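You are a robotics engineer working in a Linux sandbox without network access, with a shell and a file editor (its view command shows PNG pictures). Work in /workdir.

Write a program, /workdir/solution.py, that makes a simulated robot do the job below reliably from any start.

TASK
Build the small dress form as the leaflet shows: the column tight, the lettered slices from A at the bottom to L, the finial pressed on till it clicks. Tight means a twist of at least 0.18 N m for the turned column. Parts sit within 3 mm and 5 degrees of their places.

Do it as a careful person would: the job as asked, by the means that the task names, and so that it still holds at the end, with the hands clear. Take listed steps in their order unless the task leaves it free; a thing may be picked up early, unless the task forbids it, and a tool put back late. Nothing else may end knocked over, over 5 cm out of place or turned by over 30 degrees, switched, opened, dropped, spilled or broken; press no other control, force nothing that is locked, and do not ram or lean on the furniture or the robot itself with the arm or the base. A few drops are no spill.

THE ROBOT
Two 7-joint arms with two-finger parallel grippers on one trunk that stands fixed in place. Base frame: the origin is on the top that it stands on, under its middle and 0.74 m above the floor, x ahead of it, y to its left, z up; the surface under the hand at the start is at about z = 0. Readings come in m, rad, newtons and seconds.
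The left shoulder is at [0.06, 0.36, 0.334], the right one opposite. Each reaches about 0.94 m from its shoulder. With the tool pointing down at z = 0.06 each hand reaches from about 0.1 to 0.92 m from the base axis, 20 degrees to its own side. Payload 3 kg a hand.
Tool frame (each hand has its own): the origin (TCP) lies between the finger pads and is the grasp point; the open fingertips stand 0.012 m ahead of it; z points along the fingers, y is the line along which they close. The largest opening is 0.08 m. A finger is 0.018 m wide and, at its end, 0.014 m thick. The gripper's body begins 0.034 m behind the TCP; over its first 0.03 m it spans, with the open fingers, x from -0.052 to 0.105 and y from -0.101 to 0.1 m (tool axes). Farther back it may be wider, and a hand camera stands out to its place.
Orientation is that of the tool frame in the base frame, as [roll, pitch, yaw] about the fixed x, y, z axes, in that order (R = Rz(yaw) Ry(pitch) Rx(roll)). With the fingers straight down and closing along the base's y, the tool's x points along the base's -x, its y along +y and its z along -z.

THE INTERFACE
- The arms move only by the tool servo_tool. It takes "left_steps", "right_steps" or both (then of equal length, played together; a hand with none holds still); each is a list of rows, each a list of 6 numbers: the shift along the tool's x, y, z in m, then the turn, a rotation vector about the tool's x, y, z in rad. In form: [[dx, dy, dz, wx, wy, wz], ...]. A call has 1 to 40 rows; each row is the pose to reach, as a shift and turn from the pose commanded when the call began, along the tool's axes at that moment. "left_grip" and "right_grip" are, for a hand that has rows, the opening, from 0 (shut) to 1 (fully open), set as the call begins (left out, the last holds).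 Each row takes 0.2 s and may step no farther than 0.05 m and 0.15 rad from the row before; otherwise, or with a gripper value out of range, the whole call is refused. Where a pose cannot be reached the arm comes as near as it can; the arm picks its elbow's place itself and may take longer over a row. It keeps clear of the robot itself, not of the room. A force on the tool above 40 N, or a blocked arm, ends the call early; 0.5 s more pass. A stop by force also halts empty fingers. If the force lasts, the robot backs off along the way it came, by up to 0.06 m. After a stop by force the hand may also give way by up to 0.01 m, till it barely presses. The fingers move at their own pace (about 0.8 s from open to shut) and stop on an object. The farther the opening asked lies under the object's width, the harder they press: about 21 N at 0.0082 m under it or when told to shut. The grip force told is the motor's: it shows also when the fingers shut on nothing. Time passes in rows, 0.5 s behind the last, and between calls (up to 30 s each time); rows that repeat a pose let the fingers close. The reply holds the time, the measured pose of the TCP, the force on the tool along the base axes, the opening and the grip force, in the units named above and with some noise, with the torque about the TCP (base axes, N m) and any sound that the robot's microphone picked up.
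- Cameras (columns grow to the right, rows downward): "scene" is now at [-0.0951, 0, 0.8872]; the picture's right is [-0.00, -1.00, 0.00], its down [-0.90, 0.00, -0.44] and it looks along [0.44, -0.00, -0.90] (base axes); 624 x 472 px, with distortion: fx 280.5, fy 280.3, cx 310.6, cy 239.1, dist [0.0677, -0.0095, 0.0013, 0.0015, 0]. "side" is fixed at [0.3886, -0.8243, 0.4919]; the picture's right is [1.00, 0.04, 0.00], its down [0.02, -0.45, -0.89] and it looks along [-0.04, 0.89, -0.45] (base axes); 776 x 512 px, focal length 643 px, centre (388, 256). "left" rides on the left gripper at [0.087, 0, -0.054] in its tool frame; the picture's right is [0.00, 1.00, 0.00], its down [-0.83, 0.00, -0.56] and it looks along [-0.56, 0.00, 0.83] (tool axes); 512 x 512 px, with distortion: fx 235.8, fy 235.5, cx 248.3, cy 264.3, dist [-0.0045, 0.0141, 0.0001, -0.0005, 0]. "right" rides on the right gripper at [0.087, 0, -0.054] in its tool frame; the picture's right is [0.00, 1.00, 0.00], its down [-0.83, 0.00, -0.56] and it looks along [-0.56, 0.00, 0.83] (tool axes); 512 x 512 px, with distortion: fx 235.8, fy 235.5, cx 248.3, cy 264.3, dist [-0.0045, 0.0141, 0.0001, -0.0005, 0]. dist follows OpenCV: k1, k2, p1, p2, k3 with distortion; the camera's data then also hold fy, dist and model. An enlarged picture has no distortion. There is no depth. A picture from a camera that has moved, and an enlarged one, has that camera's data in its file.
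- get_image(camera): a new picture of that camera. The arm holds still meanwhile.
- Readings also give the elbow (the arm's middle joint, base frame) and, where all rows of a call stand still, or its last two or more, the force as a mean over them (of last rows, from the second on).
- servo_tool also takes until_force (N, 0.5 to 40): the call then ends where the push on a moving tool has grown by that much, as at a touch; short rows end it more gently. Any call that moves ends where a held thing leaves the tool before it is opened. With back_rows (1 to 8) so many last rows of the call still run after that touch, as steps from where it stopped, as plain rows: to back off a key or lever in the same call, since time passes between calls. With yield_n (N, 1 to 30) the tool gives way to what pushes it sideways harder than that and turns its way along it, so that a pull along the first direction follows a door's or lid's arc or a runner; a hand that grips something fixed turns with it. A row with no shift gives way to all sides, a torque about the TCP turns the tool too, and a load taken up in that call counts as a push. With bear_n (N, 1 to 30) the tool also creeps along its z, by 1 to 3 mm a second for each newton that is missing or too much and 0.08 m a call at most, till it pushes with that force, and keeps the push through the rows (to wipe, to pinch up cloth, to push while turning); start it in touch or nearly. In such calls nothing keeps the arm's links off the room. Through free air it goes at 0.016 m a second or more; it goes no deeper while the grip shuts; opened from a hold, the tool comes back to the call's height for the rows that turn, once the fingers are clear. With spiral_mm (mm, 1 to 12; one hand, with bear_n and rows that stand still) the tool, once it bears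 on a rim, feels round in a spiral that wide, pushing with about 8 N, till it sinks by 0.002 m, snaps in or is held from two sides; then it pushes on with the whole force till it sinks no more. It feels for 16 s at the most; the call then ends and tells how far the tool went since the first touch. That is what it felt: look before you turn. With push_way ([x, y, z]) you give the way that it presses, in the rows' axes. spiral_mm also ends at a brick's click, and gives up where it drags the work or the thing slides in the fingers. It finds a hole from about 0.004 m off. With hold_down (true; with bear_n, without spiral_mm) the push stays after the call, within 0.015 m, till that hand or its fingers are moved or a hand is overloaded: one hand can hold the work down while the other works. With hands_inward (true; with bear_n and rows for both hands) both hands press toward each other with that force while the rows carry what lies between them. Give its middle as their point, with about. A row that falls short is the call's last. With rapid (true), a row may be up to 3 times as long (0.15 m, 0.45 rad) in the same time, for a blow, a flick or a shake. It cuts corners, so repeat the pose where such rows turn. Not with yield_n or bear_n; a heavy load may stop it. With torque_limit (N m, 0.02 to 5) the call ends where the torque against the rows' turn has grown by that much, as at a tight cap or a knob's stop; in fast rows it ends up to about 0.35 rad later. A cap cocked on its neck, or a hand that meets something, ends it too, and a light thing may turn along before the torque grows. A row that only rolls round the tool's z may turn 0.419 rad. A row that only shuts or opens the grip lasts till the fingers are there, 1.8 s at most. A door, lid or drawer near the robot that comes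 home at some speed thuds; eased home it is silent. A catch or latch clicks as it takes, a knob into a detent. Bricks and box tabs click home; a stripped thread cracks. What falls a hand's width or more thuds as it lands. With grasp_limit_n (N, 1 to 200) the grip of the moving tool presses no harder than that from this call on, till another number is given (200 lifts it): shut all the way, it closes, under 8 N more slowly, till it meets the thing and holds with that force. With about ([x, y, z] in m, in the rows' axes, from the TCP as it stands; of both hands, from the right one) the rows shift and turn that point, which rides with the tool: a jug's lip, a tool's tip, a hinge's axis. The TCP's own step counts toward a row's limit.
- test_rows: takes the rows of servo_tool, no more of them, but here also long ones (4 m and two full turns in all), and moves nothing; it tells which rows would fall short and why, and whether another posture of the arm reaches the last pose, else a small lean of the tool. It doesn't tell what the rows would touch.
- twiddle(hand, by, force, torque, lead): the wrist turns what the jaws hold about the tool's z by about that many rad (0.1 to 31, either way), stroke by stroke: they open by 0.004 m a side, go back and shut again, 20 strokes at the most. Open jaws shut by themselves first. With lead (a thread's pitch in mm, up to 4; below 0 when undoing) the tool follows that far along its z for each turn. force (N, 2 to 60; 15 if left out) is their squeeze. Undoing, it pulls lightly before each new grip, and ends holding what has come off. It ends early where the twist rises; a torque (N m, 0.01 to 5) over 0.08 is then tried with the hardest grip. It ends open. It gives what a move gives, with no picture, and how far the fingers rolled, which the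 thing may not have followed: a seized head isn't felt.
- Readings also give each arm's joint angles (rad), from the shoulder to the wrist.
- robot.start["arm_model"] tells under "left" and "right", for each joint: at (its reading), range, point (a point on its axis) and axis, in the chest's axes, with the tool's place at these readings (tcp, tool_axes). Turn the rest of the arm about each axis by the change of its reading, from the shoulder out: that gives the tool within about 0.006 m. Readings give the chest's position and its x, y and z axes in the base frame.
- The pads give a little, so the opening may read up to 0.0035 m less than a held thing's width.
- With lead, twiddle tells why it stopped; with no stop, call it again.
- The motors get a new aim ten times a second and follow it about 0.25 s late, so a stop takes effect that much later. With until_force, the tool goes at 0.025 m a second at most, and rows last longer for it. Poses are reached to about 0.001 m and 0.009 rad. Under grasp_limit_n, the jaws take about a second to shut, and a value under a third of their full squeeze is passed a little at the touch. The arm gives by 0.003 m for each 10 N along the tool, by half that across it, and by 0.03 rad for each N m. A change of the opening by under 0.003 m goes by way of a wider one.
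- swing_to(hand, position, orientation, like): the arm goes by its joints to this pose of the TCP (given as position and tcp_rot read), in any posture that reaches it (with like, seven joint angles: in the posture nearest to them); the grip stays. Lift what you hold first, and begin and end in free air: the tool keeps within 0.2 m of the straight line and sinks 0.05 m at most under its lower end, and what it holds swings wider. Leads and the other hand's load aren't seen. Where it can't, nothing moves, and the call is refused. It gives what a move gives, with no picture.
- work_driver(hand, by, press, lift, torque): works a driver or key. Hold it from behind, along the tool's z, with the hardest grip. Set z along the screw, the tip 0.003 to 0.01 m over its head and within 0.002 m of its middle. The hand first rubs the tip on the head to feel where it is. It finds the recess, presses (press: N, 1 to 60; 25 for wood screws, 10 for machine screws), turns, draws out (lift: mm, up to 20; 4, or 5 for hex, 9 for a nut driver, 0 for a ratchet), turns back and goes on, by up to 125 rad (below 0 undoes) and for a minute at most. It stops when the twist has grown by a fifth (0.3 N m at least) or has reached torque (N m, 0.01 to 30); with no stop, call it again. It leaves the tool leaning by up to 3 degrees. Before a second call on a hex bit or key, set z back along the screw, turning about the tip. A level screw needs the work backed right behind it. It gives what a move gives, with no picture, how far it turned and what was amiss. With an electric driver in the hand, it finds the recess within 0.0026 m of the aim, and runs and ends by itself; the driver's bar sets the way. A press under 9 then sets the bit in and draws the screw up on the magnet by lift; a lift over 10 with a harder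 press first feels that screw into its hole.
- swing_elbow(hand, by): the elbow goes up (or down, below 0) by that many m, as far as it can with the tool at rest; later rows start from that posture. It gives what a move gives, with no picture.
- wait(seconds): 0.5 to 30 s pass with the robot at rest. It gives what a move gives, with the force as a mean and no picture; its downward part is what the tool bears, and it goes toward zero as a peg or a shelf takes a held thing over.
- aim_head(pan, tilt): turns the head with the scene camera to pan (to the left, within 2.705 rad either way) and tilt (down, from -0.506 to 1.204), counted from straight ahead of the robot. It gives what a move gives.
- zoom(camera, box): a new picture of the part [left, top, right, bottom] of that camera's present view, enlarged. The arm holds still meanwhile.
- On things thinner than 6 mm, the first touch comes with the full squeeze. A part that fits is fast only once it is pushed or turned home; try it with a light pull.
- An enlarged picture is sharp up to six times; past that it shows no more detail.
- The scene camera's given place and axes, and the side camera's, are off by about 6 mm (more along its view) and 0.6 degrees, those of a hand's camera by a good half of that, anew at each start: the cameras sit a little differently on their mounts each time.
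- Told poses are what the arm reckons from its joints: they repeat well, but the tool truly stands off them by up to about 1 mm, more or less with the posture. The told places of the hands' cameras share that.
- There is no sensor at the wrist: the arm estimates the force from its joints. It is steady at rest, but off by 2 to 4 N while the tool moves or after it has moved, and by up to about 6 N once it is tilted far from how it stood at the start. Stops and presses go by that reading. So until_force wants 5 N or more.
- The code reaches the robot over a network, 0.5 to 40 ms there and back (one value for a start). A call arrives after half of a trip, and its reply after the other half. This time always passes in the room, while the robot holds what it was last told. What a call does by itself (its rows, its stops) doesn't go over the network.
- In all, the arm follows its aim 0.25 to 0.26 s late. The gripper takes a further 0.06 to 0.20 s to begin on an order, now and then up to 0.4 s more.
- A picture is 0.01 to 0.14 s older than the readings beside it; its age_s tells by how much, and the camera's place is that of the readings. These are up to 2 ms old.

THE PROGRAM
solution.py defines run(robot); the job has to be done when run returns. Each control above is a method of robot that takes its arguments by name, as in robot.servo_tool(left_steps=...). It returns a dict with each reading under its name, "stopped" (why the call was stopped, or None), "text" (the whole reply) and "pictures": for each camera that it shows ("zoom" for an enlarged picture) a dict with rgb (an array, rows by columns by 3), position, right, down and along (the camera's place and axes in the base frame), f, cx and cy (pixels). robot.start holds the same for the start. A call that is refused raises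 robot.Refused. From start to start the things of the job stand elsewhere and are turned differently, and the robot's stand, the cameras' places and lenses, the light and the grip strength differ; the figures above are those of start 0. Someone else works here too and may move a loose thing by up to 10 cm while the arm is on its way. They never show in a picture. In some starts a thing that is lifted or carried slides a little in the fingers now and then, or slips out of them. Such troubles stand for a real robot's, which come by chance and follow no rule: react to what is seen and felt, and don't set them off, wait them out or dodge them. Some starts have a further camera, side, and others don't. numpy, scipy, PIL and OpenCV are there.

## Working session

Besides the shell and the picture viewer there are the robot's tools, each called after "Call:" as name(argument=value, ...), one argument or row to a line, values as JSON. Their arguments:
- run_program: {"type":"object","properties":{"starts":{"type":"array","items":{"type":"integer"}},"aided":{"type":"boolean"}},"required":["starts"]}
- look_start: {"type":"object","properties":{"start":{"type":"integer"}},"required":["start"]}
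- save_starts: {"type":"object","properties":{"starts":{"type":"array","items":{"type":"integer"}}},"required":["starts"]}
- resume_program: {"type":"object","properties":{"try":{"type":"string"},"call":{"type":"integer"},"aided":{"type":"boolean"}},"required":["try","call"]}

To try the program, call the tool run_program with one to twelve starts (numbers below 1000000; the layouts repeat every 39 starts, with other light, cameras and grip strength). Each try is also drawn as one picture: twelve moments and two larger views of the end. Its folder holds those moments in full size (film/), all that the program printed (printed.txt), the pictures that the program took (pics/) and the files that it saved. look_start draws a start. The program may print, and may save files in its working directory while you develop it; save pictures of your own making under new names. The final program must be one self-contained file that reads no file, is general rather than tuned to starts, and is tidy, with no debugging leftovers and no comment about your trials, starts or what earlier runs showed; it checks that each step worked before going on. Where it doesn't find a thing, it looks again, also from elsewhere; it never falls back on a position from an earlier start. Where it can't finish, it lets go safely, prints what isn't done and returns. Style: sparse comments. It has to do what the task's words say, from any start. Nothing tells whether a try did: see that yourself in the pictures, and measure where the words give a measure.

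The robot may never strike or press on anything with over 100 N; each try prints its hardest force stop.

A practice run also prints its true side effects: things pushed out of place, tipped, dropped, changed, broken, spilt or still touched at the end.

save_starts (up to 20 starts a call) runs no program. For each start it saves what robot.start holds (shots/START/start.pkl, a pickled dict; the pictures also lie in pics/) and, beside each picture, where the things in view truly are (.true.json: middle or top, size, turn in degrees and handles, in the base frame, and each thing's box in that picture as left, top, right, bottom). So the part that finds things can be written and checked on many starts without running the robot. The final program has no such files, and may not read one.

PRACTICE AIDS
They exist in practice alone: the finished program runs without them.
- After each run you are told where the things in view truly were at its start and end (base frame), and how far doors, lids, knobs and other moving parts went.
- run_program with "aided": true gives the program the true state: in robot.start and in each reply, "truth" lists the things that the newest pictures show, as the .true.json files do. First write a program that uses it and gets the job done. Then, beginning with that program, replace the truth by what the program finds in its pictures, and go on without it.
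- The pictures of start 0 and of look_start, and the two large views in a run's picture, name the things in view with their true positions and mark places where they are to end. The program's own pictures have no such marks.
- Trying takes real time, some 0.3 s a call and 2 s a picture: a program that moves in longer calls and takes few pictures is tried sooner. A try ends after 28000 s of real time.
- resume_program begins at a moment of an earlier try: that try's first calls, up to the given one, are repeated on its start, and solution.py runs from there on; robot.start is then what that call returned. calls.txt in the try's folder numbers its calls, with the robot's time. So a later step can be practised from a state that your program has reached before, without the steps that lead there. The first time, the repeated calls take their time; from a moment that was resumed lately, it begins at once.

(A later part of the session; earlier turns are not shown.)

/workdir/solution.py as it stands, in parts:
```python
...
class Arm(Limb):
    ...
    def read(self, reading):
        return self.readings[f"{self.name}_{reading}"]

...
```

```bash
cd /workdir && cat src/f_room.py src/h_survey.py exp/dev.py exp/e3.py
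```

```text
# ---------------------------------------------------------------- room to move

class Relief:
    """The height of whatever stands on each cell of the table."""
    CELL, CORNER, SIZE = 4 * MM, np.array([-0.3, -1.1]), (330, 600)
    LEAFLET_SLOPE, LEAFLET_TOP, CLUTTER, WALL = 1.75, 0.275, 0.12, 2.0
    BOWL = np.array([(np.sin(a) * np.cos(b), np.sin(a) * np.sin(b), -np.cos(a))
                     for a in (0.6, 1.1, 1.55) for b in np.arange(10) * np.pi / 5 + a])

    def __init__(self, heights):
        self.heights = heights.astype(np.float32)

    @classmethod
    def cells(cls):
        return cls.CORNER + grid(*map(np.arange, cls.SIZE)).reshape(*cls.SIZE, 2) * cls.CELL

    @classmethod
    def robot_itself(cls, limbs):
        xy = cls.cells()
        x, y = np.moveaxis(xy, -1, 0)
        layers = [0.09 * (np.hypot(x + 0.005, y) < 0.058), 0.12 * ((abs(x + 0.02) < 0.1) & (abs(y) < 0.03)),
                  cls.WALL * ((abs(x + 0.06) < 0.06) & (abs(y) < 0.025))]
        for limb in limbs:
            layers.append(0.14 * (norm(xy - limb.shoulder[:2]) < 0.072))
            layers.append(0.14 * ((x < limb.shoulder[0]) & (abs(y - limb.shoulder[1]) < 0.1)))
        return np.max(layers, 0)

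    @classmethod
    def unknown(cls, limbs):
        return cls(np.maximum(cls.robot_itself(limbs), cls.LEAFLET_TOP))

    @classmethod
    def from_views(cls, views, parts, limbs):
        """All but the parts: other things as high as the views allow, the leaflets as slopes, the wall."""
        xy = cls.cells()
        masks = []
        for view in views:
            mask = cv2.morphologyEx(is_table(hues(view)).astype(np.uint8), cv2.MORPH_OPEN, disc(2))
            for name, T in parts.items():
                points = np.concatenate([s.rings().reshape(-1, 3) for s in SHAPES[name].solids])
                hull = cv2.convexHull(np.clip(view.project(apply(T, points)), -2000, 2000).round().astype(np.int32))
                cv2.fillPoly(mask, [hull], 1)
                cv2.polylines(mask, [hull], True, 1, 5)
            masks.append(cv2.morphologyEx(mask, cv2.MORPH_CLOSE, disc(2)))

        def clear(z):
            points = np.dstack([xy, np.full(cls.SIZE, z)])
            pixels = [view.project(points) for view in views]
            return np.any([view.shows(uv) & (sample(mask, uv) > 0) for view, mask, uv in zip(views, masks, pixels)], 0)

        _, labels, boxes, _ = cv2.connectedComponentsWithStats(cv2.morphologyEx(clear(0).astype(np.uint8), cv2.MORPH_OPEN, disc(1)))
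        free = labels == 1 + boxes[1:, 4].argmax()
        x = xy[..., 0]
        last = ndimage.grey_opening(ndimage.grey_closing(np.max(x * free, 0), 50), 25)
        last = np.where(last > 0.3, last, np.percentile(last[last > 0.3], 20))
        wall = np.maximum(ndimage.maximum_filter(last, 100), last.max() - 0.03) - 0.005
        taken = cv2.morphologyEx((~free & (x > 0.06) & (x < last - 0.012)).astype(np.uint8), cv2.MORPH_OPEN, np.ones((2, 2)))
        heights = np.where(x > wall, cls.WALL, np.clip((x - last) * cls.LEAFLET_SLOPE, 0, cls.LEAFLET_TOP))
        standing = taken > 0
        for z in np.arange(0.01, cls.CLUTTER + MM, 0.01):
            heights = np.maximum(heights, z * standing)
            standing = (cv2.dilate(standing.astype(np.uint8), disc(1)) & cv2.dilate(taken, disc(2)) > 0) & ~clear(z)
        return cls(np.maximum(heights, cls.robot_itself(limbs)))

    def with_parts(self, parts, margin=0.0):
        heights = self.heights.copy()
        for name, T in parts.items():
            for solid in SHAPES[name].solids:
                points = apply(T, solid.rings()[:, ::2].reshape(-1, 3))
                cells = np.clip(((points[:, :2] - self.CORNER) / self.CELL).round().astype(np.int32), 9, np.array(self.SIZE) - 10)
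                low, high = cells.min(0) - 9, cells.max(0) + 10
                stamp = np.zeros(high - low, np.uint8)
                cv2.fillPoly(stamp, [cv2.convexHull((cells - low)[:, ::-1].astype(np.int32))], 1)
                window = heights[low[0]:high[0], low[1]:high[1]]
                np.maximum(window, cv2.dilate(stamp, disc(round(margin / self.CELL))) * points[:, 2].max(), out=window)
        return Relief(heights)

    def widened(self, margin):
        return Relief(cv2.dilate(self.heights, disc(round(margin / self.CELL))))

    def at(self, points):
        i, j = (np.clip(((points[..., k] - self.CORNER[k]) / self.CELL + 0.5).astype(int), 0, self.SIZE[k] - 1) for k in (0, 1))
        return self.heights[i, j]

    def headroom(self, limb, poses, opening, load=None):
        """How far the hand, its load and the wrist could sink from each pose."""
        points = hand_points(round(opening, 3))
        if load is not None:
            points = np.concatenate([points, load])
        points = points @ poses[:, :3, :3].transpose(0, 2, 1) + poses[:, None, :3, 3]
        room = np.min(points[..., 2] - self.at(points), 1)
        for swivel in (-0.25, 0.25):
            points = limb.spheres(poses, swivel)[:, limb.WRIST, None] + limb.RADII[limb.WRIST, None, None] * self.BOWL
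            room = np.minimum(room, np.min(points[..., 2] - self.at(points), (1, 2)))
        return room


def sweep(limb, start, goal, via, turning):
    """Closely spaced poses from start to goal that stay off the arm's base and within the wrist's roll."""
    ends = np.array([start, goal])
    leans = [np.cross([0, 0, -1], T[:3, 2]) for T in ends]
    leans = [unit(v) * np.arccos(np.clip(-T[2, 2], -1, 1)) for v, T in zip(leans, ends)]
    yaws = np.array([yaw_of(pose(turn=-v) @ T @ DOWN) for v, T in zip(leans, ends)])
    wrists, _, _, rolls = limb.joints(ends)
    natural = limb.bearing(wrists) + limb.side * (rolls + limb.MIDDLE_ROLL)
    yaws = natural + wrap(yaws - natural)
    a, b = ends[:, :3, 3]
    middle = (a + b) / 2 if via is None else np.r_[via, (a[2] + b[2]) / 2]
    count = int(max((norm(middle - a) + norm(b - middle)) / 0.012, abs(yaws[1] - yaws[0]) / 0.06 / np.ptp(turning), 4))
    t = np.linspace(0, 1, count + 1)
    places = np.stack([np.interp(t, (0, 0.5, 1), c) for c in zip(a, middle, b)], 1)
    out = places[:, :2] - limb.shoulder[:2]
    least = np.minimum(0.34, np.minimum(norm(out[0]) + 0.4 * norm(places - a), norm(out[-1]) + 0.4 * norm(places - b)))
    if norm(out).min() < min(norm(out[0]), norm(out[-1])) - 0.002:
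        places[:, :2] = limb.shoulder[:2] + unit(out) * np.maximum(norm(out), least)[:, None]
    return np.array([pose(p, leans[0] + s * (leans[1] - leans[0])) @ spin(yaws[0] + s * (yaws[1] - yaws[0])) @ DOWN
                     for p, s in zip(places, np.interp(t, turning, (0, 1)))])


def routes(limb, start, goal, relief, opening, load=None):
    """Yields rows from start to goal, each way lifted just enough to pass over what is there."""
    roomy = Relief(np.maximum(np.minimum(relief.widened(0.02).heights, 0.32), relief.widened(0.004).heights))
    middle = (start[:2, 3] + goal[:2, 3]) / 2
    vias = [None, (0.36, middle[1]), (0.4, (middle[1] + limb.shoulder[1]) / 2)]
    for via, turning in itertools.product(vias, ((0, 1), (0.3, 0.7), (0, 0.5), (0.5, 1))):
        poses = sweep(limb, start, goal, via, turning)
        heights = poses[:, 2, 3] + np.maximum(0.012 - roomy.headroom(limb, poses, opening, load), 0)
        if heights.max() > 0.5:
            continue
        turns = np.array([apart(p, q)[1] for p, q in zip(poses, poses[1:])])
        along = np.r_[0, np.cumsum(norm(np.diff(poses[:, :2, 3], axis=0)) + 0.1 * turns)]
        poses[:, 2, 3] = np.max(heights - 1.5 * np.maximum(abs(along - along[:, None]) - 0.015, 0), 1)
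        cost = np.r_[0, np.cumsum(np.maximum(norm(np.diff(poses[:, :3, 3], axis=0)) / 0.044, turns / 0.125) + 1e-6)]
        marks = np.interp(np.linspace(0, cost[-1], int(cost[-1]) + 2)[1:], cost, np.arange(len(poses)) * (1 - 1e-9))
        rows = straight(start, poses[0]) if poses[0, 2, 3] > start[2, 3] + 0.002 else []
        rows += [between(poses[int(m)], poses[int(m) + 1], m % 1) for m in marks]
        yield rows + ([poses[-1]] if poses[-1, 2, 3] > goal[2, 3] + 0.02 else []) + straight(poses[-1], goal)


# ---------------------------------------------------------------- finding things

ON_TABLE = (0.01, 0.01, 0.0005, 0.004, 0.004, 0.3)


def frame_of(name, T, margin):
    """Points that a picture of this part should take in."""
    shape = SHAPES[name]
    points = apply(T, np.concatenate([s.rings()[:, ::8].reshape(-1, 3) for s in shape.solids]))
    return (points[:, None] + margin * np.r_[np.eye(3), -np.eye(3)]).reshape(-1, 3)


class Bench:
    """Both arms, and what is known of the table."""

    def __init__(self, robot):
        self.robot = robot
        self.readings = dict(robot.start)
        self.arms = [Arm(robot, name, self.readings) for name in HANDS]
        self.head = Camera(robot, "scene")
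        self.ground = Relief.unknown(self.arms)
        self.loose, self.built = {}, {}

    def other(self, arm):
        return self.arms[arm is self.arms[0]]

    def relief(self, without=(), built=None):
        built = self.built if built is None else built
        relief = self.ground.with_parts({n: T for n, T in {**self.loose, **built}.items() if n not in without})
        return relief.with_parts({n: T for n, T in built.items() if n not in without and n != "foot"}, 0.008)

    def rise(self, arm, height):
        arm.lift(max(height - arm.now[2, 3], 0), 0.04)

    def park(self, arm, place=None):
        place = arm.parks[0] if place is None else place
        if apart(arm.now, place)[0] > 0.02:
            self.travel(arm, place, make_way=False)
        if abs(arm.read("joint angles")[2]) > 0.35:
            like = [abs(yaw_of(place @ DOWN)) * -np.sign(arm.side * yaw_of(place @ DOWN)), -0.3, 0, 2.2, 0, 1.2, 0]
            with contextlib.suppress(self.robot.Refused):
                arm.call("swing_to", hand=arm.name, position=place[:3, 3].tolist(), like=[float(q) for q in like],
                         orientation=Rotation.from_matrix(place[:3, :3]).as_euler("xyz").tolist())

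    def make_way(self, arm, poses):
        """Parks the other arm where it leaves room for these poses."""
        other = self.other(arm)
        rooms = [min(arm.gap_to(np.array(poses), other, place).min(), 0.07) for place in [other.now] + other.parks]
        if rooms[0] < max(rooms) - 0.005:
            self.park(other, other.parks[int(np.argmax(rooms[1:]))])

    def travel(self, arm, goal, opening=None, then=(), make_way=True):
        """Takes the hand to goal by a clear way, from which it can go on through the poses of then."""
        load = None if arm.hold is None else frame_of(arm.hold.name, arm.hold.part, 0)[::6]
        width = arm.gap if opening is None else max(opening, arm.gap)
        start = pose(arm.now[:3, 3], arm.aim[:3, :3])
        for rows in itertools.islice(routes(arm, start, goal, self.relief(), width, load), 0, 12, 2):
            if make_way:
                self.make_way(arm, rows + list(then))
            if arm.can_follow(rows + list(then)):
                reply = arm.follow(rows, opening)
                distance, angle = apart(arm.now, goal)
                if reply["stopped"] or distance > 0.008 or angle > 0.05:
                    raise Trouble(f"the {arm.name} hand was stopped on its way")
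                return
        raise NoWay(f"the {arm.name} hand has no clear way")

    def spot(self, view, zoom, names, known=()):
        """Looks closer at each unexplained patch in a wide view: a list of (name, pose, agreement, view)."""
        todo = [p for p in patches(view) if any(may_be(n, p) for n in names)
                and all(norm(p[2] - view.on_plane(view.project(apply(T, (0, 0, SHAPES[n].seat / 2))), 0.01)[:2]) > 0.018 for n, T in known)]
        found = []
        while todo:
            first = min(todo, key=lambda p: p[2][1])[2]
            group = [p for p in todo if abs(p[2][0] - first[0]) < 0.12 and p[2][1] - first[1] < 0.2]
            todo = [p for p in todo if not any(p is q for q in group)]
            close = zoom(np.concatenate([np.c_[p[2] + circle(0.02 + 0.75 * p[1] ** 0.5), np.full(24, 0.01)] for p in group]))
            for patch in group:
                fits = identify(close, patch, [n for n in names if may_be(n, patch)])
                log("   patch", patch[0], round(patch[1] * 1e6), patch[2].round(3), {n: round(f[1], 2) for n, f in fits.items()})  # DEV
                if fits:
                    name = max(fits, key=lambda n: fits[n][1])
                    found.append((name, *fits[name], close))
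        return found

    def kit_middle(self):
        """How far to the side the wooden parts lie, as the head sees it."""
        for pan in (None, 0.0, 0.7, -0.7):
            if pan is not None:
                self.robot.aim_head(pan=pan, tilt=1.1)
            sides = [middle[1] for colour, size, middle, _ in patches(self.head.wide()) if colour == "tan" and size > 1e-3]
            if len(sides) >= 3:
                return float(np.median(sides))
        return 0.0

    def overlook(self, x, y):
        """Takes the nearer hand high over this place."""
        arm = self.arms[int(y < 0)]
        y = np.clip(y, arm.shoulder[1] - 0.42, arm.shoulder[1] + 0.42)
        self.travel(arm, tool_pose((x, y, 0.44), 0, 0.4), OPEN)
        return arm

    def survey(self):
        for arm in self.arms:
            self.rise(arm, 0.36)
        middle = self.kit_middle()
        best, views = {}, []
        for count, (x, side) in enumerate(((0.42, 0), (0.42, 0.3), (0.42, -0.3), (0.5, 0.3), (0.5, -0.3),
                                           (0.34, 0.12), (0.34, -0.12), (0.42, 0.5), (0.42, -0.5))):
            sure = [(n, found[0]) for n, found in best.items() if found[1] > SURE]
            if count >= 3 and len(sure) == len(SHAPES) or count >= 5 and len(best) == len(SHAPES):
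                break
            with contextlib.suppress(NoWay):
                arm = self.overlook(x, middle + side)
                views.append((arm, arm.look()))
                for name, T, agreement, view in self.spot(views[-1][1], arm.look, SHAPES, sure):
                    if agreement > best.get(name, (T, LIKELY))[1]:
                        best[name] = (T, agreement, view, arm)
            if "foot" in best:
                middle = best["foot"][0][1, 3]
        log("found", {n: round(f[1], 2) for n, f in best.items()})  # DEV
        self.loose = {name: found[0] for name, found in best.items()}
        self.ground = Relief.from_views([view for _, view in views], self.loose, self.arms)
        for arm in self.arms:
            with contextlib.suppress(Trouble):
                self.calibrate(arm)
        for arm, view in views:
            view.T = view.told @ arm.camera.fix
        for name, (T, _, view, arm) in best.items():
            uv = view.project(T[:3, 3])
            corrected = copy.copy(view)
            corrected.T = view.told @ arm.camera.fix
            self.loose[name] = fit(corrected, SHAPES[name], pose(corrected.on_plane(uv, 0), T[:3, :3]), ON_TABLE)[0]
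        self.ground = Relief.from_views([view for _, view in views], self.loose, self.arms)
        dump("survey", dict(views=[(v.rgb, v.f, v.centre, v.T) for _, v in views], loose=self.loose, fix=[a.camera.fix for a in self.arms], heights=self.ground.heights, offsets=[a.offsets for a in self.arms]))  # DEV
        missing = [name for name in SHAPES if name not in best]
        if missing:
            raise Trouble("not found: " + ", ".join(missing))

    def calibrate(self, arm):
        """Finds how the hand's camera truly sits, from views of one slice from several sides."""
        relief = self.relief().widened(0.02)
        plans = []
        for name in set(self.loose) & set(OVALS):
            place = self.loose[name][:3, 3]
            yaws = arm.bearing(place) + arm.side * (arm.MIDDLE_ROLL + np.array([1.3, 1.3, 0, -1.3]))
            poses = np.array([tool_pose(place + (0, 0, z), yaw) @ shift(x) for yaw, z, x
                              in zip(yaws, (0.24, 0.08, 0.08, 0.08), (0.04, 0, -0.04, 0))])
            if relief.headroom(arm, poses, OPEN).min() > 0.005 and arm.strain(poses).max() < 1:
                plans.append((arm.strain(poses).max() + norm(place[:2] - (0.36, 0.5 * arm.shoulder[1])), name, poses))
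        for _, name, poses in sorted(plans, key=lambda plan: plan[0])[:4]:
            with contextlib.suppress(NoWay):
                views = []
                for goal in poses:
                    self.travel(arm, goal, OPEN)
                    views.append(arm.look(frame_of(name, self.loose[name], 0.016)))
                fix, error = hand_eye(views, SHAPES[name], self.loose[name])
                log("calibrated", arm.name, name, (np.r_[fix[:3, 3], rotvec(fix)] * 1000).round(2), error)  # DEV
                if error < 0.4 * MM:
                    arm.camera.fix, arm.calibrated = fix, True
                    return
        raise Trouble(f"the {arm.name} camera could not be calibrated")


def hand_eye(views, shape, T):
    """The camera's offset that makes the views agree on one flat-lying part, and the error left."""
    points = shape.body.rings()[1, :-1:8]
    seen = []
    for view in views:
        found = slide(view, shape, T, 0.016, (-0.04, 0, 0.04))[0]
        found, agreement = fit(view, shape, found, (0.02, 0.02, 0.02, 0.02, 0.02, 0.3), reaches=(14, 10, 7, 4, 2.5, 2.5))
        log("   calibration view", round(agreement, 2))  # DEV
        if agreement < LIKELY:
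            return np.eye(4), np.inf
        seen.append(apply(inv(view.T) @ found, points))

    def errors(x):
        placed = apply(shift(x[6], x[7]) @ spin(x[8]), points)
        return np.concatenate([apply(view.told @ pose(x[:3], x[3:6]), p) - placed for view, p in zip(views, seen)]).ravel()

    x = least_squares(lambda x: np.r_[errors(x) / (0.6 * MM), x[:3] / 0.004, x[3:6] / 0.006],
                      np.r_[np.zeros(6), T[:2, 3], yaw_of(T)], x_scale=0.01).x
    return pose(x[:3], x[3:6]), float(np.std(errors(x)))


import pickle as _pk, time as _tm  # DEV
_T0 = _tm.time()  # DEV
_LOG = open("log.txt", "w")  # DEV
def log(*a): print(f"[{_tm.time() - _T0:5.0f}]", *a, file=_LOG, flush=True)  # DEV
def dump(name, x): _pk.dump(x, open(name + ".pkl", "wb"))  # DEV
np.set_printoptions(suppress=True, linewidth=200)  # DEV
def run(robot):
    b = Bench(robot)
    try: b.survey()
    except Trouble as e: print(e)
    print('real', round(_tm.time()-_T0), 'cpu', round(_tm.process_time()))
```

```bash
cd /workdir && cat > build.sh <<'EOF'
#!/bin/bash
# usage: ./build.sh [extra files...]   (dev build);  ./build.sh final
if [ "$1" = final ]; then
  cat src/*.py | grep -v '# DEV$' > solution.py
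else
  cat src/*.py exp/dev.py "$@" > solution.py
fi
python3 -m pyflakes solution.py 2>/dev/null; python3 -c "import ast;ast.parse(open('solution.py').read())"; wc -l solution.py
EOF
chmod +x build.sh; ./build.sh exp/e3.py
```

```text
1013 solution.py
```

Call:
run_program(
  starts=[0,6,24],
)

```text
start 0: the program ran to its end; ended at 50 s after 70 calls; force stops 0; side effects: none; picture: runs/006_start0/film.png
truly, at the start (base frame, m): form foot middle [0.386, 0.033, 0.022], turned -92.0 degrees; column collar middle [0.149, 0.033, 0.005], turned -37.0 degrees; hip plate middle [0.499, 0.021, 0.011], turned -99.0 degrees; form slice middle [0.327, 0.205, 0.01], turned -94.0 degrees; form slice middle [0.145, -0.217, 0.01], turned -155.0 degrees; form slice middle [0.233, 0.172, 0.01], turned 80.0 degrees; form slice middle [0.35, -0.163, 0.01], turned -96.0 degrees; form slice middle [0.524, 0.29, 0.01], turned -88.0 degrees; form slice middle [0.57, -0.25, 0.01], turned 63.0 degrees; form slice middle [0.472, 0.177, 0.01], turned 6.0 degrees; form slice middle [0.256, -0.157, 0.01], turned 110.0 degrees; form slice middle [0.381, 0.314, 0.01], turned 79.0 degrees; form slice middle [0.281, -0.302, 0.01], turned 76.0 degrees; form slice middle [0.255, 0.078, 0.01], turned 165.0 degrees; form slice middle [0.486, -0.09, 0.011], turned -110.0 degrees; form neck middle [0.473, 0.362, 0.019], turned 3.0 degrees
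truly, at the end (base frame, m): form foot middle [0.386, 0.033, 0.022], turned -92.0 degrees; column collar middle [0.149, 0.033, 0.005], turned -37.0 degrees; hip plate middle [0.499, 0.021, 0.011], turned -99.0 degrees; form slice middle [0.327, 0.205, 0.01], turned -94.0 degrees; form slice middle [0.145, -0.217, 0.01], turned -155.0 degrees; form slice middle [0.233, 0.172, 0.01], turned 80.0 degrees; form slice middle [0.35, -0.163, 0.01], turned -96.0 degrees; form slice middle [0.524, 0.29, 0.01], turned -88.0 degrees; form slice middle [0.57, -0.25, 0.01], turned 63.0 degrees; form slice middle [0.472, 0.177, 0.01], turned 6.0 degrees; form slice middle [0.256, -0.157, 0.01], turned 110.0 degrees; form slice middle [0.381, 0.314, 0.01], turned 79.0 degrees; form slice middle [0.281, -0.302, 0.01], turned 76.0 degrees; form slice middle [0.255, 0.078, 0.01], turned 165.0 degrees; form slice middle [0.486, -0.09, 0.011], turned -110.0 degrees; form neck middle [0.473, 0.362, 0.019], turned 3.0 degrees
real 103 cpu 6

start 6: the program ran to its end; ended at 56 s after 56 calls; force stops 0; side effects: none; picture: runs/006_start6/film.png
truly, at the start (base frame, m): form foot middle [0.354, 0.446, 0.022], turned -95.0 degrees; column collar middle [0.279, 0.3, 0.005], turned 86.0 degrees; hip plate middle [0.49, 0.446, 0.011], turned -76.0 degrees; form slice middle [0.373, 0.576, 0.01], turned -87.0 degrees; form slice middle [0.221, 0.15, 0.01], turned -98.0 degrees; form slice middle [0.184, 0.74, 0.01], turned 1.0 degrees; form slice middle [0.373, 0.276, 0.01], turned -165.0 degrees; form slice middle [0.481, 0.688, 0.01], turned 153.0 degrees; form slice middle [0.521, 0.169, 0.01], turned 48.0 degrees; form slice middle [0.483, 0.601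, 0.01], turned 98.0 degrees; form slice middle [0.157, 0.249, 0.01], turned -13.0 degrees; form slice middle [0.318, 0.681, 0.01], turned 19.0 degrees; form slice middle [0.359, 0.166, 0.01], turned -21.0 degrees; form slice middle [0.137, 0.562, 0.01], turned 146.0 degrees; form slice middle [0.463, 0.257, 0.011], turned -114.0 degrees; form neck middle [0.272, 0.871, 0.019], turned -86.0 degrees
truly, at the end (base frame, m): form foot middle [0.354, 0.446, 0.022], turned -95.0 degrees; column collar middle [0.279, 0.3, 0.005], turned 86.0 degrees; hip plate middle [0.49, 0.446, 0.011], turned -76.0 degrees; form slice middle [0.373, 0.576, 0.01], turned -87.0 degrees; form slice middle [0.221, 0.15, 0.01], turned -98.0 degrees; form slice middle [0.184, 0.74, 0.01], turned 1.0 degrees; form slice middle [0.373, 0.276, 0.01], turned -165.0 degrees; form slice middle [0.481, 0.688, 0.01], turned 153.0 degrees; form slice middle [0.521, 0.169, 0.01], turned 48.0 degrees; form slice middle [0.483, 0.601, 0.01], turned 98.0 degrees; form slice middle [0.157, 0.249, 0.01], turned -13.0 degrees; form slice middle [0.318, 0.681, 0.01], turned 19.0 degrees; form slice middle [0.359, 0.166, 0.01], turned -21.0 degrees; form slice middle [0.137, 0.562, 0.01], turned 146.0 degrees; form slice middle [0.463, 0.257, 0.011], turned -114.0 degrees; form neck middle [0.272, 0.871, 0.019], turned -86.0 degrees
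real 93 cpu 6

start 24: the program ran to its end; ended at 33 s after 49 calls; force stops 0; side effects: none; picture: runs/006_start24/film.png
truly, at the start (base frame, m): form foot middle [0.22, 0.037, 0.022], turned -173.0 degrees; column collar middle [0.501, -0.02, 0.005], turned -115.0 degrees; hip plate middle [0.409, 0.064, 0.011], turned -34.0 degrees; form slice middle [0.396, 0.191, 0.01], turned 147.0 degrees; form slice middle [0.17, -0.189, 0.01], turned -163.0 degrees; form slice middle [0.233, 0.397, 0.01], turned -87.0 degrees; form slice middle [0.433, -0.117, 0.01], turned -97.0 degrees; form slice middle [0.455, 0.336, 0.01], turned -98.0 degrees; form slice middle [0.485, -0.261, 0.01], turned 30.0 degrees; form slice middle [0.491, 0.186, 0.01], turned -96.0 degrees; form slice middle [0.156, -0.085, 0.01], turned -86.0 degrees; form slice middle [0.347, 0.337, 0.01], turned -27.0 degrees; form slice middle [0.339, -0.235, 0.01], turned -107.0 degrees; form slice middle [0.271, 0.189, 0.01], turned 48.0 degrees; form slice middle [0.502, -0.104, 0.011], turned 106.0 degrees; form neck middle [0.312, 0.435, 0.019], turned 86.0 degrees
truly, at the end (base frame, m): form foot middle [0.22, 0.037, 0.022], turned -173.0 degrees; column collar middle [0.501, -0.02, 0.005], turned -115.0 degrees; hip plate middle [0.409, 0.064, 0.011], turned -34.0 degrees; form slice middle [0.396, 0.191, 0.01], turned 147.0 degrees; form slice middle [0.17, -0.189, 0.01], turned -163.0 degrees; form slice middle [0.233, 0.397, 0.01], turned -87.0 degrees; form slice middle [0.433, -0.117, 0.01], turned -97.0 degrees; form slice middle [0.455, 0.336, 0.01], turned -98.0 degrees; form slice middle [0.485, -0.261, 0.01], turned 30.0 degrees; form slice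 middle [0.491, 0.186, 0.01], turned -96.0 degrees; form slice middle [0.156, -0.085, 0.01], turned -86.0 degrees; form slice middle [0.347, 0.337, 0.01], turned -27.0 degrees; form slice middle [0.339, -0.235, 0.01], turned -107.0 degrees; form slice middle [0.271, 0.189, 0.01], turned 48.0 degrees; form slice middle [0.502, -0.104, 0.011], turned 106.0 degrees; form neck middle [0.312, 0.435, 0.019], turned 86.0 degrees
real 62 cpu 6
```

```bash
cd /workdir; ls runs
```

```text
003_start0
004_start0
005_start0
006_start0
006_start24
006_start6
```

```bash
cd /workdir; for s in 0 6 24; do echo == $s; cut -c1-220 runs/006_start$s/log.txt; done
```

```text
== 0
[    1]   1.5 left servo_tool [0.6642, 0.1468, 0.3602] gap 0.0801 F [0.2, 0.4, -1.4] []
[    2]   2.4 right servo_tool [0.4788, -0.2962, 0.3602] gap 0.0801 F [-0.7, 0.7, 0.1] []
[    6]   5.5 left servo_tool [0.4478, 0.5473, 0.4041] gap 0.0801 F [-0.5, 0.0, -1.5] []
[    9]   8.0 right servo_tool [0.4198, -0.0016, 0.4401] gap 0.0801 F [-0.3, 0.2, 2.6] []
[   12]    patch tan 3708 [ 0.283 -0.306] {'J': 0.81, 'hip': 0.32, 'I': 0.43, 'D': 0.4}
[   12]    patch brass 986 [ 0.301 -0.462] {'collar': 0.3}
[   12]    patch brass 308 [ 0.297 -0.493] {'collar': 0.25}
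[   13]    patch tan 3094 [ 0.353 -0.168] {'D': 0.85, 'J': 0.4, 'hip': 0.54}
[   13]    patch tan 1757 [ 0.489 -0.094] {'L': 0.79, 'F': 0.23, 'column': 0.24}
[   13]    patch brown 178 [ 0.425 -0.289] {'finial': 0.42}
[   15]    patch tan 2108 [ 0.572 -0.253] {'F': 0.81, 'G': 0.27, 'L': 0.25}
[   17]    patch tan 4282 [ 0.148 -0.221] {'B': 0.81, 'A': 0.56, 'C': 0.49, 'H': 0.45}
[   17]    patch tan 2938 [ 0.258 -0.161] {'H': 0.83, 'E': 0.49, 'D': 0.51}
[   17]    patch brown 758 [ 0.23  -0.031] {'column': 0.63, 'finial': 0.27, 'neck': 0.29, 'L': 0.2}
[   18]    patch black 4288 [0.017 0.001] {'foot': 0.08}
[   19]    patch tan 2534 [0.474 0.173] {'G': 0.75, 'E': 0.37, 'L': 0.38}
[   19]    patch brown 3526 [0.501 0.018] {'hip': 0.67, 'C': 0.36, 'J': 0.31}
[   19]    patch black 9776 [0.388 0.027] {'foot': 0.57}
[   21]    patch brass 792 [0.152 0.029] {'collar': 0.68}
[   21]    patch tan 4025 [0.236 0.167] {'C': 0.74, 'A': 0.55, 'hip': 0.34, 'B': 0.39}
[   21]    patch tan 3454 [0.258 0.074] {'K': 0.74, 'H': 0.36, 'A': 0.36}
[   22]    patch tan 4192 [0.33 0.2 ] {'A': 0.76, 'C': 0.6, 'B': 0.47}
[   23]    patch tan 3915 [0.382 0.309] {'I': 0.72, 'J': 0.29, 'hip': 0.29}
[   24]    patch tan 2846 [0.526 0.285] {'E': 0.76, 'H': 0.43, 'G': 0.34}
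[   24]    patch tan 742 [0.475 0.355] {'neck': 0.77, 'finial': 0.2, 'column': 0.17, 'L': 0.14}
[   25]    patch red 832 [0.347 0.432] {'ring': 0.76}
[   27]   13.1 left servo_tool [0.4194, 0.3288, 0.4395] gap 0.0801 F [0.2, 2.5, -1.6] []
[   30]    patch brass 796 [0.27  0.654] {'collar': 0.31}
[   33]   15.6 right servo_tool [0.4196, -0.2711, 0.4399] gap 0.0801 F [-0.1, 1.8, 1.1] []
[   35]    patch brass 1156 [ 0.3   -0.466] {'collar': 0.33}
[   36]    patch brown 160 [ 0.424 -0.287] {'finial': 0.65}
[   37]    patch tan 1037 [0.382 0.279] {'L': 0.19, 'F': 0.13, 'G': 0.12}
[   37] found {'J': 0.81, 'D': 0.85, 'L': 0.79, 'finial': 0.65, 'F': 0.81, 'B': 0.81, 'H': 0.83, 'column': 0.63, 'G': 0.75, 'hip': 0.67, 'foot': 0.57, 'collar': 0.68, 'C': 0.74, 'K': 0.74, 'A': 0.76, 'I': 0.72, 'E': 0.76
[   40]   18.9 left servo_tool [0.222, 0.0921, 0.2394] gap 0.0801 F [1.5, 1.1, 2.1] []
[   42]   20.9 left servo_tool [0.2579, 0.0739, 0.0794] gap 0.0801 F [1.2, 2.1, 0.9] []
[   47]   23.8 left servo_tool [0.2513, 0.0356, 0.0783] gap 0.0801 F [-0.1, 1.7, 0.3] []
[   51]   26.8 left servo_tool [0.2578, 0.0752, 0.0791] gap 0.0801 F [0.6, -0.1, -0.2] []
[   52]    calibration view 0.83
[   52]    calibration view 0.79
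[   52]    calibration view 0.83
[   52]    calibration view 0.73
[   52] calibrated left K [-0.05 -0.25 -5.88  1.65  3.33 -0.74] 0.00020340131025851433
[   54]   28.9 right servo_tool [0.3129, -0.1702, 0.2407] gap 0.0801 F [-0.5, 1.0, 1.2] []
[   57]    left hand would fall short: row 27, 28, 29, 30 (row 27: joint 2, 7 at its end (1 is at the shoulder); short by 0.007 m and 1.763 rad; another posture of the arm reaches the last pose)
[   58]    left hand would fall short: row 27, 28, 29, 30, 31, 32, 33, 34, 35, 36, 37 (row 27: joint 2, 7 at its end (1 is at the shoulder); short by 0.003 m and 1.257 rad; another posture of the arm reaches the last pos
[   60]    left hand would fall short: row 27, 28, 29, 30 (row 27: joint 2, 7 at its end (1 is at the shoulder); short by 0.007 m and 1.763 rad; another posture of the arm reaches the last pose)
[   61]    left hand would fall short: row 27, 28, 29, 30, 31, 32, 33, 34, 35, 36, 37 (row 27: joint 2, 7 at its end (1 is at the shoulder); short by 0.004 m and 1.257 rad; another posture of the arm reaches the last pos
[   63]    left hand would fall short: row 27, 28, 29, 30 (row 27: joint 2, 7 at its end (1 is at the shoulder); short by 0.007 m and 1.763 rad; another posture of the arm reaches the last pose)
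[   65]    left hand would fall short: row 27, 28, 29, 30, 31, 32, 33, 34, 35, 36, 37 (row 27: joint 2, 7 at its end (1 is at the shoulder); short by 0.004 m and 1.414 rad; another posture of the arm reaches the last pos
[   66]    left hand would fall short: row 27, 28, 29, 30 (row 27: joint 2, 7 at its end (1 is at the shoulder); short by 0.007 m and 1.763 rad; another posture of the arm reaches the last pose)
[   68]    left hand would fall short: row 27, 28, 29, 30, 31, 32, 33, 34, 35, 36, 37 (row 27: joint 2, 7 at its end (1 is at the shoulder); short by 0.003 m and 1.257 rad; another posture of the arm reaches the last pos
[   70]    left hand would fall short: row 27, 28, 29, 30 (row 27: joint 2, 7 at its end (1 is at the shoulder); short by 0.007 m and 1.763 rad; another posture of the arm reaches the last pose)
[   72]    left hand would fall short: row 27, 28, 29, 30, 31, 32, 33, 34, 35, 36, 37 (row 27: joint 2, 7 at its end (1 is at the shoulder); short by 0.004 m and 1.257 rad; another posture of the arm reaches the last pos
[   73]    left hand would fall short: row 27, 28, 29, 30 (row 27: joint 2, 7 at its end (1 is at the shoulder); short by 0.007 m and 1.763 rad; another posture of the arm reaches the last pose)
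[   75]    left hand would fall short: row 27, 28, 29, 30, 31, 32, 33, 34, 35, 36, 37 (row 27: joint 2, 7 at its end (1 is at the shoulder); short by 0.004 m and 1.414 rad; another posture of the arm reaches the last pos
[   81]   34.7 left servo_tool [0.4476, 0.1732, 0.4041] gap 0.0801 F [-1.2, -0.4, -1.0] []
[   87]   39.7 left swing_to [0.4474, 0.1728, 0.4041] gap 0.0801 F [-0.2, 0.7, -1.6] []
[   90]   42.1 right servo_tool [0.2058, 0.1418, 0.2389] gap 0.0801 F [0.1, 1.1, 0.7] []
[   93]   44.0 right servo_tool [0.2365, 0.1679, 0.0786] gap 0.0801 F [-0.9, 2.1, 1.4] []
[   97]   47.0 right servo_tool [0.2193, 0.2039, 0.0794] gap 0.0801 F [0.7, -0.4, 1.2] []
[  101]   49.9 right servo_tool [0.2363, 0.1682, 0.079] gap 0.0801 F [-1.1, 0.3, 1.6] []
[  102]    calibration view 0.73
[  102]    calibration view 0.7
[  102]    calibration view 0.71
[  102]    calibration view 0.7
[  102] calibrated right C [ 2.4  -2.44  0.01  1.28  2.94 -0.02] 0.00019468378667880746
== 6
[    1]   1.2 left servo_tool [0.0685, 0.7792, 0.3608] gap 0.08 F [-1.4, -0.3, -3.9] []
[    2]   2.1 right servo_tool [0.6547, 0.0041, 0.3597] gap 0.08 F [-0.3, -0.1, -2.4] []
[    8]   6.3 left servo_tool [0.4194, 0.2508, 0.4404] gap 0.08 F [-1.7, -0.5, -1.8] []
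[   11]    patch brass 1143 [ 0.298 -0.065] {'collar': 0.23}
[   13]    patch tan 1665 [0.462 0.251] {'L': 0.81, 'neck': 0.2, 'F': 0.19}
[   13]    patch tan 1883 [0.52  0.164] {'F': 0.83, 'L': 0.25, 'G': 0.28}
[   13]    patch tan 196 [0.549 0.072] {'finial': 0.65}
[   14]    patch tan 2898 [0.158 0.243] {'H': 0.83, 'E': 0.49, 'D': 0.47, 'K': 0.45}
[   15]    patch tan 4048 [0.222 0.145] {'B': 0.81, 'A': 0.55, 'C': 0.49, 'hip': 0.33}
[   15]    patch brass 772 [0.279 0.294] {'collar': 0.61}
[   16]    patch tan 3467 [0.358 0.161] {'J': 0.8, 'I': 0.48, 'D': 0.4, 'hip': 0.37}
[   17]    patch tan 3058 [0.372 0.271] {'D': 0.9, 'J': 0.46, 'I': 0.38, 'B': 0.5}
[   18]    patch tan 4088 [0.372 0.567] {'A': 0.79, 'C': 0.64, 'B': 0.49, 'hip': 0.35}
[   18]    patch black 9472 [0.353 0.436] {'foot': 0.68}
[   20]    patch tan 2480 [0.48  0.592] {'G': 0.78, 'E': 0.41, 'F': 0.34, 'L': 0.29}
[   20]    patch brown 3562 [0.488 0.439] {'hip': 0.69, 'J': 0.29}
[   22]    patch tan 3440 [0.138 0.552] {'K': 0.7, 'H': 0.37, 'D': 0.35, 'E': 0.34}
[   22]    patch brown 925 [0.174 0.468] {'column': 0.66, 'neck': 0.18, 'finial': 0.23, 'L': 0.17}
[   24]    patch tan 3964 [0.317 0.67 ] {'I': 0.76, 'J': 0.23, 'D': 0.24}
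[   24]    patch red 794 [0.403 0.749] {'ring': 0.78}
[   25]    patch tan 2932 [0.478 0.677] {'E': 0.67, 'G': 0.31, 'H': 0.43}
[   27]    patch tan 4360 [0.185 0.727] {'C': 0.71, 'hip': 0.54, 'B': 0.35}
[   30]   13.6 left servo_tool [0.4203, 0.7416, 0.4399] gap 0.08 F [-1.6, -0.9, -0.9] []
[   33]    patch tan 382 [0.528 0.19 ] {'neck': 0.26, 'finial': 0.21, 'column': 0.13}
[   34]    patch brass 801 [0.264 1.053] {'collar': 0.34}
[   34]    patch tan 518 [0.272 0.862] {'neck': 0.79, 'finial': 0.49, 'column': 0.26}
[   35]    patch brown 3443 [0.415 1.189] {'K': 0.1, 'B': 0.1}
[   39]   17.9 right servo_tool [0.4464, -0.5473, 0.4045] gap 0.08 F [-0.2, -0.3, -1.2] []
[   40]   19.4 right swing_to [0.4471, -0.5473, 0.4041] gap 0.08 F [-1.4, -0.1, -0.6] []
[   44]   23.0 left servo_tool [0.4199, 0.14, 0.4399] gap 0.08 F [-2.2, -0.5, -1.6] []
[   47]    patch brass 1170 [ 0.298 -0.067] {'collar': 0.32}
[   47] found {'L': 0.81, 'F': 0.83, 'finial': 0.65, 'H': 0.83, 'B': 0.81, 'collar': 0.61, 'J': 0.8, 'D': 0.9, 'A': 0.79, 'foot': 0.68, 'G': 0.78, 'hip': 0.69, 'K': 0.7, 'column': 0.66, 'I': 0.76, 'ring': 0.78, 'E': 0.67
[   50]   25.7 left servo_tool [0.3197, 0.1651, 0.2371] gap 0.08 F [-0.4, -1.5, -1.2] []
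[   54]   28.2 left servo_tool [0.3603, 0.1613, 0.0765] gap 0.08 F [-1.5, 0.0, -1.8] []
[   57]   31.2 left servo_tool [0.368, 0.1229, 0.0763] gap 0.08 F [-0.3, 0.4, -3.1] []
[   61]   34.2 left servo_tool [0.3599, 0.1621, 0.0767] gap 0.08 F [-0.8, -2.0, -1.7] []
[   62]    calibration view 0.79
[   62]    calibration view 0.74
[   62]    calibration view 0.73
[   62]    calibration view 0.71
[   62] calibrated left J [ 3.15 -0.2  -3.14 -1.71  4.11  0.72] 0.0002345744714270261
[   68]   40.4 left servo_tool [0.4465, 0.5479, 0.4037] gap 0.08 F [-1.1, -2.7, -3.6] []
[   72]   43.3 left swing_to [0.4469, 0.5466, 0.4039] gap 0.08 F [-2.2, -0.3, -0.1] []
[   77]   47.5 right servo_tool [0.3261, 0.142, 0.2384] gap 0.08 F [-1.3, -0.7, -0.3] []
[   81]   49.5 right servo_tool [0.3608, 0.1624, 0.0753] gap 0.08 F [-1.4, -0.5, 0.5] []
[   86]   52.5 right servo_tool [0.3491, 0.2013, 0.0772] gap 0.08 F [-1.4, -1.1, -1.0] []
[   91]   55.6 right servo_tool [0.3602, 0.1619, 0.0761] gap 0.08 F [-0.2, 1.3, -0.9] []
[   92]    calibration view 0.76
[   92]    calibration view 0.71
[   92]    calibration view 0.68
[   92]    calibration view 0.73
[   92] calibrated right J [-1.47 -3.42 -3.76 -1.54 -0.22 -3.75] 0.0001733059331023838
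== 24
[    1]   1.0 left servo_tool [0.6518, 0.1153, 0.3606] gap 0.0799 F [-2.0, -0.7, 1.1] []
[    2]   1.9 right servo_tool [0.5215, -0.3113, 0.3604] gap 0.0799 F [0.7, -0.7, -2.6] []
[    6]   4.3 left servo_tool [0.4198, 0.0473, 0.4405] gap 0.0799 F [-0.2, 0.2, 0.0] []
[    8]    patch brass 675 [ 0.297 -0.453] {'collar': 0.31}
[    9]    patch tan 3175 [ 0.432 -0.12 ] {'D': 0.84, 'J': 0.41, 'hip': 0.32}
[    9]    patch tan 2086 [ 0.483 -0.264] {'F': 0.81, 'G': 0.29, 'L': 0.3}
[   10]    patch tan 1845 [ 0.501 -0.108] {'L': 0.79, 'F': 0.23, 'G': 0.23}
[   10]    patch brown 189 [ 0.555 -0.229] {'finial': 0.5}
[   12]    patch tan 3692 [ 0.338 -0.237] {'J': 0.84, 'I': 0.36, 'hip': 0.22, 'D': 0.34}
[   13]    patch tan 4266 [ 0.17 -0.19] {'B': 0.81, 'A': 0.55, 'C': 0.5, 'H': 0.4}
[   13]    patch tan 2992 [ 0.157 -0.087] {'H': 0.85, 'E': 0.51, 'D': 0.41, 'K': 0.4}
[   15]    patch brown 3377 [0.408 0.06 ] {'hip': 0.65, 'C': 0.24, 'J': 0.28}
[   15]    patch brass 1051 [ 0.5   -0.024] {'collar': 0.7}
[   15]    patch tan 207 [ 0.39  -0.026] {'finial': 0.24}
[   16]    patch tan 3496 [0.271 0.185] {'K': 0.73, 'A': 0.31, 'B': 0.32}
[   16]    patch black 9826 [0.221 0.034] {'foot': 0.56}
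[   18]    patch tan 4234 [0.397 0.187] {'A': 0.75, 'B': 0.52, 'C': 0.56}
[   18]    patch tan 2747 [0.456 0.331] {'E': 0.75, 'H': 0.48, 'G': 0.37}
[   18]    patch tan 2459 [0.491 0.181] {'G': 0.73, 'E': 0.43, 'F': 0.34}
[   18]    patch red 819 [0.586 0.311] {'ring': 0.75}
[   20]    patch tan 4066 [0.234 0.392] {'C': 0.73, 'A': 0.54, 'hip': 0.4, 'B': 0.35}
[   20]    patch tan 3969 [0.348 0.332] {'I': 0.72, 'J': 0.29, 'hip': 0.22}
[   20]    patch tan 724 [0.313 0.429] {'neck': 0.75, 'finial': 0.2, 'L': 0.14, 'column': 0.14}
[   23]   9.8 left servo_tool [0.4201, 0.3346, 0.4392] gap 0.0799 F [-3.1, 2.1, -0.4] []
[   26]    patch brown 1035 [ 0.389 -0.041] {'column': 0.64, 'neck': 0.22, 'L': 0.17}
[   27]    patch brass 799 [0.266 0.657] {'collar': 0.31}
[   29]   11.9 right servo_tool [0.4203, -0.2658, 0.44] gap 0.0799 F [0.3, -1.1, -0.9] []
[   31]    patch brass 1148 [ 0.296 -0.46 ] {'collar': 0.32}
[   32]    patch brown 214 [ 0.555 -0.221] {'finial': 0.74}
[   33]    patch tan 173 [0.452 0.305] {'finial': 0.07}
[   33] found {'D': 0.84, 'F': 0.81, 'L': 0.79, 'finial': 0.74, 'J': 0.84, 'B': 0.81, 'H': 0.85, 'hip': 0.65, 'collar': 0.7, 'K': 0.73, 'foot': 0.56, 'A': 0.75, 'E': 0.75, 'G': 0.73, 'ring': 0.75, 'C': 0.73, 'I': 0.72, '
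[   36]   14.6 left servo_tool [0.3574, 0.1867, 0.2399] gap 0.0799 F [-1.9, 0.6, 0.8] []
[   39]   16.6 left servo_tool [0.3984, 0.188, 0.0793] gap 0.0799 F [-2.5, -0.6, 1.5] []
[   43]   19.5 left servo_tool [0.41, 0.1512, 0.0789] gap 0.0799 F [-0.9, 2.5, -1.5] []
[   47]   22.5 left servo_tool [0.3976, 0.1879, 0.0799] gap 0.0799 F [-2.4, -0.8, 0.1] []
[   48]    calibration view 0.75
[   48]    calibration view 0.71
[   48]    calibration view 0.77
[   48]    calibration view 0.77
[   48] calibrated left A [ 3.53  2.2  -0.25  4.69  0.15 -2.18] 0.0001119558715279852
[   50]   24.6 right servo_tool [0.3918, -0.1233, 0.239] gap 0.0799 F [1.8, -2.2, 0.3] []
[   53]   26.6 right servo_tool [0.4312, -0.1202, 0.0792] gap 0.0799 F [0.9, 0.4, 1.2] []
[   57]   29.6 right servo_tool [0.4406, -0.082, 0.0784] gap 0.0799 F [0.9, -0.6, 0.9] []
[   61]   32.5 right servo_tool [0.4319, -0.1215, 0.0792] gap 0.0799 F [0.8, 0.6, 0.1] []
[   62]    calibration view 0.83
[   62]    calibration view 0.78
[   62]    calibration view 0.81
[   62]    calibration view 0.75
[   62] calibrated right D [ 0.01  2.74  1.9   2.51 -4.22 -0.  ] 0.00015916155925972772
```

```bash
cd /workdir; ls runs/006_start0 runs/006_start0/film; cut -c1-250 runs/006_start0/calls.txt | sed -n 20,70p; python3 -c "
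import pickle
s=pickle.load(open('shots/0/start.pkl','rb'))
import pprint
print(s.keys())
pprint.pprint(s['arm_model'],width=200)"
```

```text
runs/006_start0:
calls.txt
film
film.png
log.txt
pics
printed.txt
solution.py
survey.pkl

runs/006_start0/film:
00_0s.png
01_5s.png
02_11s.png
03_11s.png
04_16s.png
05_21s.png
06_27s.png
07_35s.png
08_40s.png
09_40s.png
10_47s.png
11_50s.png
20 13.1 s servo_tool
21 13.1 s zoom
22 13.3 s zoom
23 13.3 s test_rows
24 15.6 s servo_tool
25 15.6 s zoom
26 15.8 s zoom
27 15.8 s zoom
28 15.9 s zoom
29 16.4 s test_rows
30 18.9 s servo_tool
31 18.9 s zoom
32 18.9 s test_rows
33 20.9 s servo_tool
34 20.9 s zoom
35 20.9 s test_rows
36 23.8 s servo_tool
37 23.8 s zoom
38 23.9 s test_rows
39 26.8 s servo_tool
40 26.8 s zoom
41 26.9 s test_rows
42 28.9 s servo_tool
43 28.9 s zoom
44 28.9 s test_rows
45 28.9 s test_rows
46 29.0 s test_rows
47 29.0 s test_rows
48 29.1 s test_rows
49 29.1 s test_rows
50 29.1 s test_rows
51 29.2 s test_rows
52 29.2 s test_rows
53 29.3 s test_rows
54 29.3 s test_rows
55 29.3 s test_rows
56 29.4 s test_rows
57 34.7 s servo_tool
58 39.7 s swing_to
59 39.8 s test_rows
60 42.1 s servo_tool
61 42.1 s zoom
62 42.1 s test_rows
63 44.0 s servo_tool
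64 44.0 s zoom
65 44.1 s test_rows
66 47.0 s servo_tool
67 47.0 s zoom
68 47.0 s test_rows
69 49.9 s servo_tool
70 49.9 s zoom
dict_keys(['stopped', 'text', 'time', 'left_position', 'left_tcp_rot', 'left_contact_force', 'left_torque', 'left_finger_gap', 'left_grasp_force', 'left_joint angles', 'left_elbow', 'right_position', 'right_tcp_rot', 'right_contact_force', 'right_torque', 'right_finger_gap', 'right_grasp_force', 'right_joint angles', 'right_elbow', 'chest position', 'chest axes', 'head pan, tilt', 'pictures', 'arm_model'])
{'left': {'at': [0.23544, 0.31294, 0.11624, 1.74969, -0.04032, 1.08123, 0.36477],
          'axis': [[0.0, 0.0, -1.0], [0.2332, 0.9724, 0.0], [-0.2994, 0.0718, -0.9514], [0.3389, 0.9401, -0.0357], [-0.8244, 0.315, 0.4703], [0.3569, 0.9341, -0.0001], [0.0001, 0.0001, 1.0]],
          'point': [[0.06, 0.36, 0.0], [0.06, 0.36, 0.0], [0.1546, 0.3373, 0.3007], [0.2282, 0.3098, 0.2755], [0.5822, 0.1781, 0.1676], [0.5822, 0.1781, 0.1676], [0.6644, 0.1467, 0.0606]],
          'range': [[-2.86234, 2.86234], [-1.72788, 1.72788], [-2.86234, 2.86234], [0.10472, 3.03687], [-2.86234, 2.86234], [-0.57596, 3.12414], [-3.64774, 2.07694]],
          'slides': [False, False, False, False, False, False, False],
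          'tcp': [0.6643, 0.1467, -0.0394],
          'tool_axes': [[-1.0, 0.0002, 0.0001], [0.0002, 1.0, -0.0001], [-0.0001, -0.0001, -1.0]]},
 'right': {'at': [0.07086, -0.30788, 0.07941, 2.54417, 0.03089, 0.9053, 0.12706],
           'axis': [[0.0, 0.0, 1.0], [-0.0709, 0.9975, 0.0], [-0.3023, -0.0215, 0.953], [-0.1461, 0.989, -0.024], [0.7798, 0.1001, -0.618], [-0.1272, 0.9919, 0.0003], [-0.0007, 0.0002, -1.0]],
           'point': [[0.06, -0.36, 0.0], [0.06, -0.36, 0.0], [-0.0355, -0.3668, 0.3012], [0.0422, -0.3547, 0.3261], [0.3918, -0.3073, 0.1536], [0.3918, -0.3073, 0.1536], [0.4791, -0.296, 0.0466]],
           'range': [[-2.86234, 2.86234], [-1.72788, 1.72788], [-2.86234, 2.86234], [0.10472, 3.03687], [-2.86234, 2.86234], [-0.57596, 3.12414], [-3.64774, 2.07694]],
           'slides': [False, False, False, False, False, False, False],
           'tcp': [0.479, -0.296, -0.0534],
           'tool_axes': [[-1.0, -0.0004, 0.0007], [-0.0004, 1.0, 0.0002], [-0.0007, 0.0002, -1.0]]}}
```

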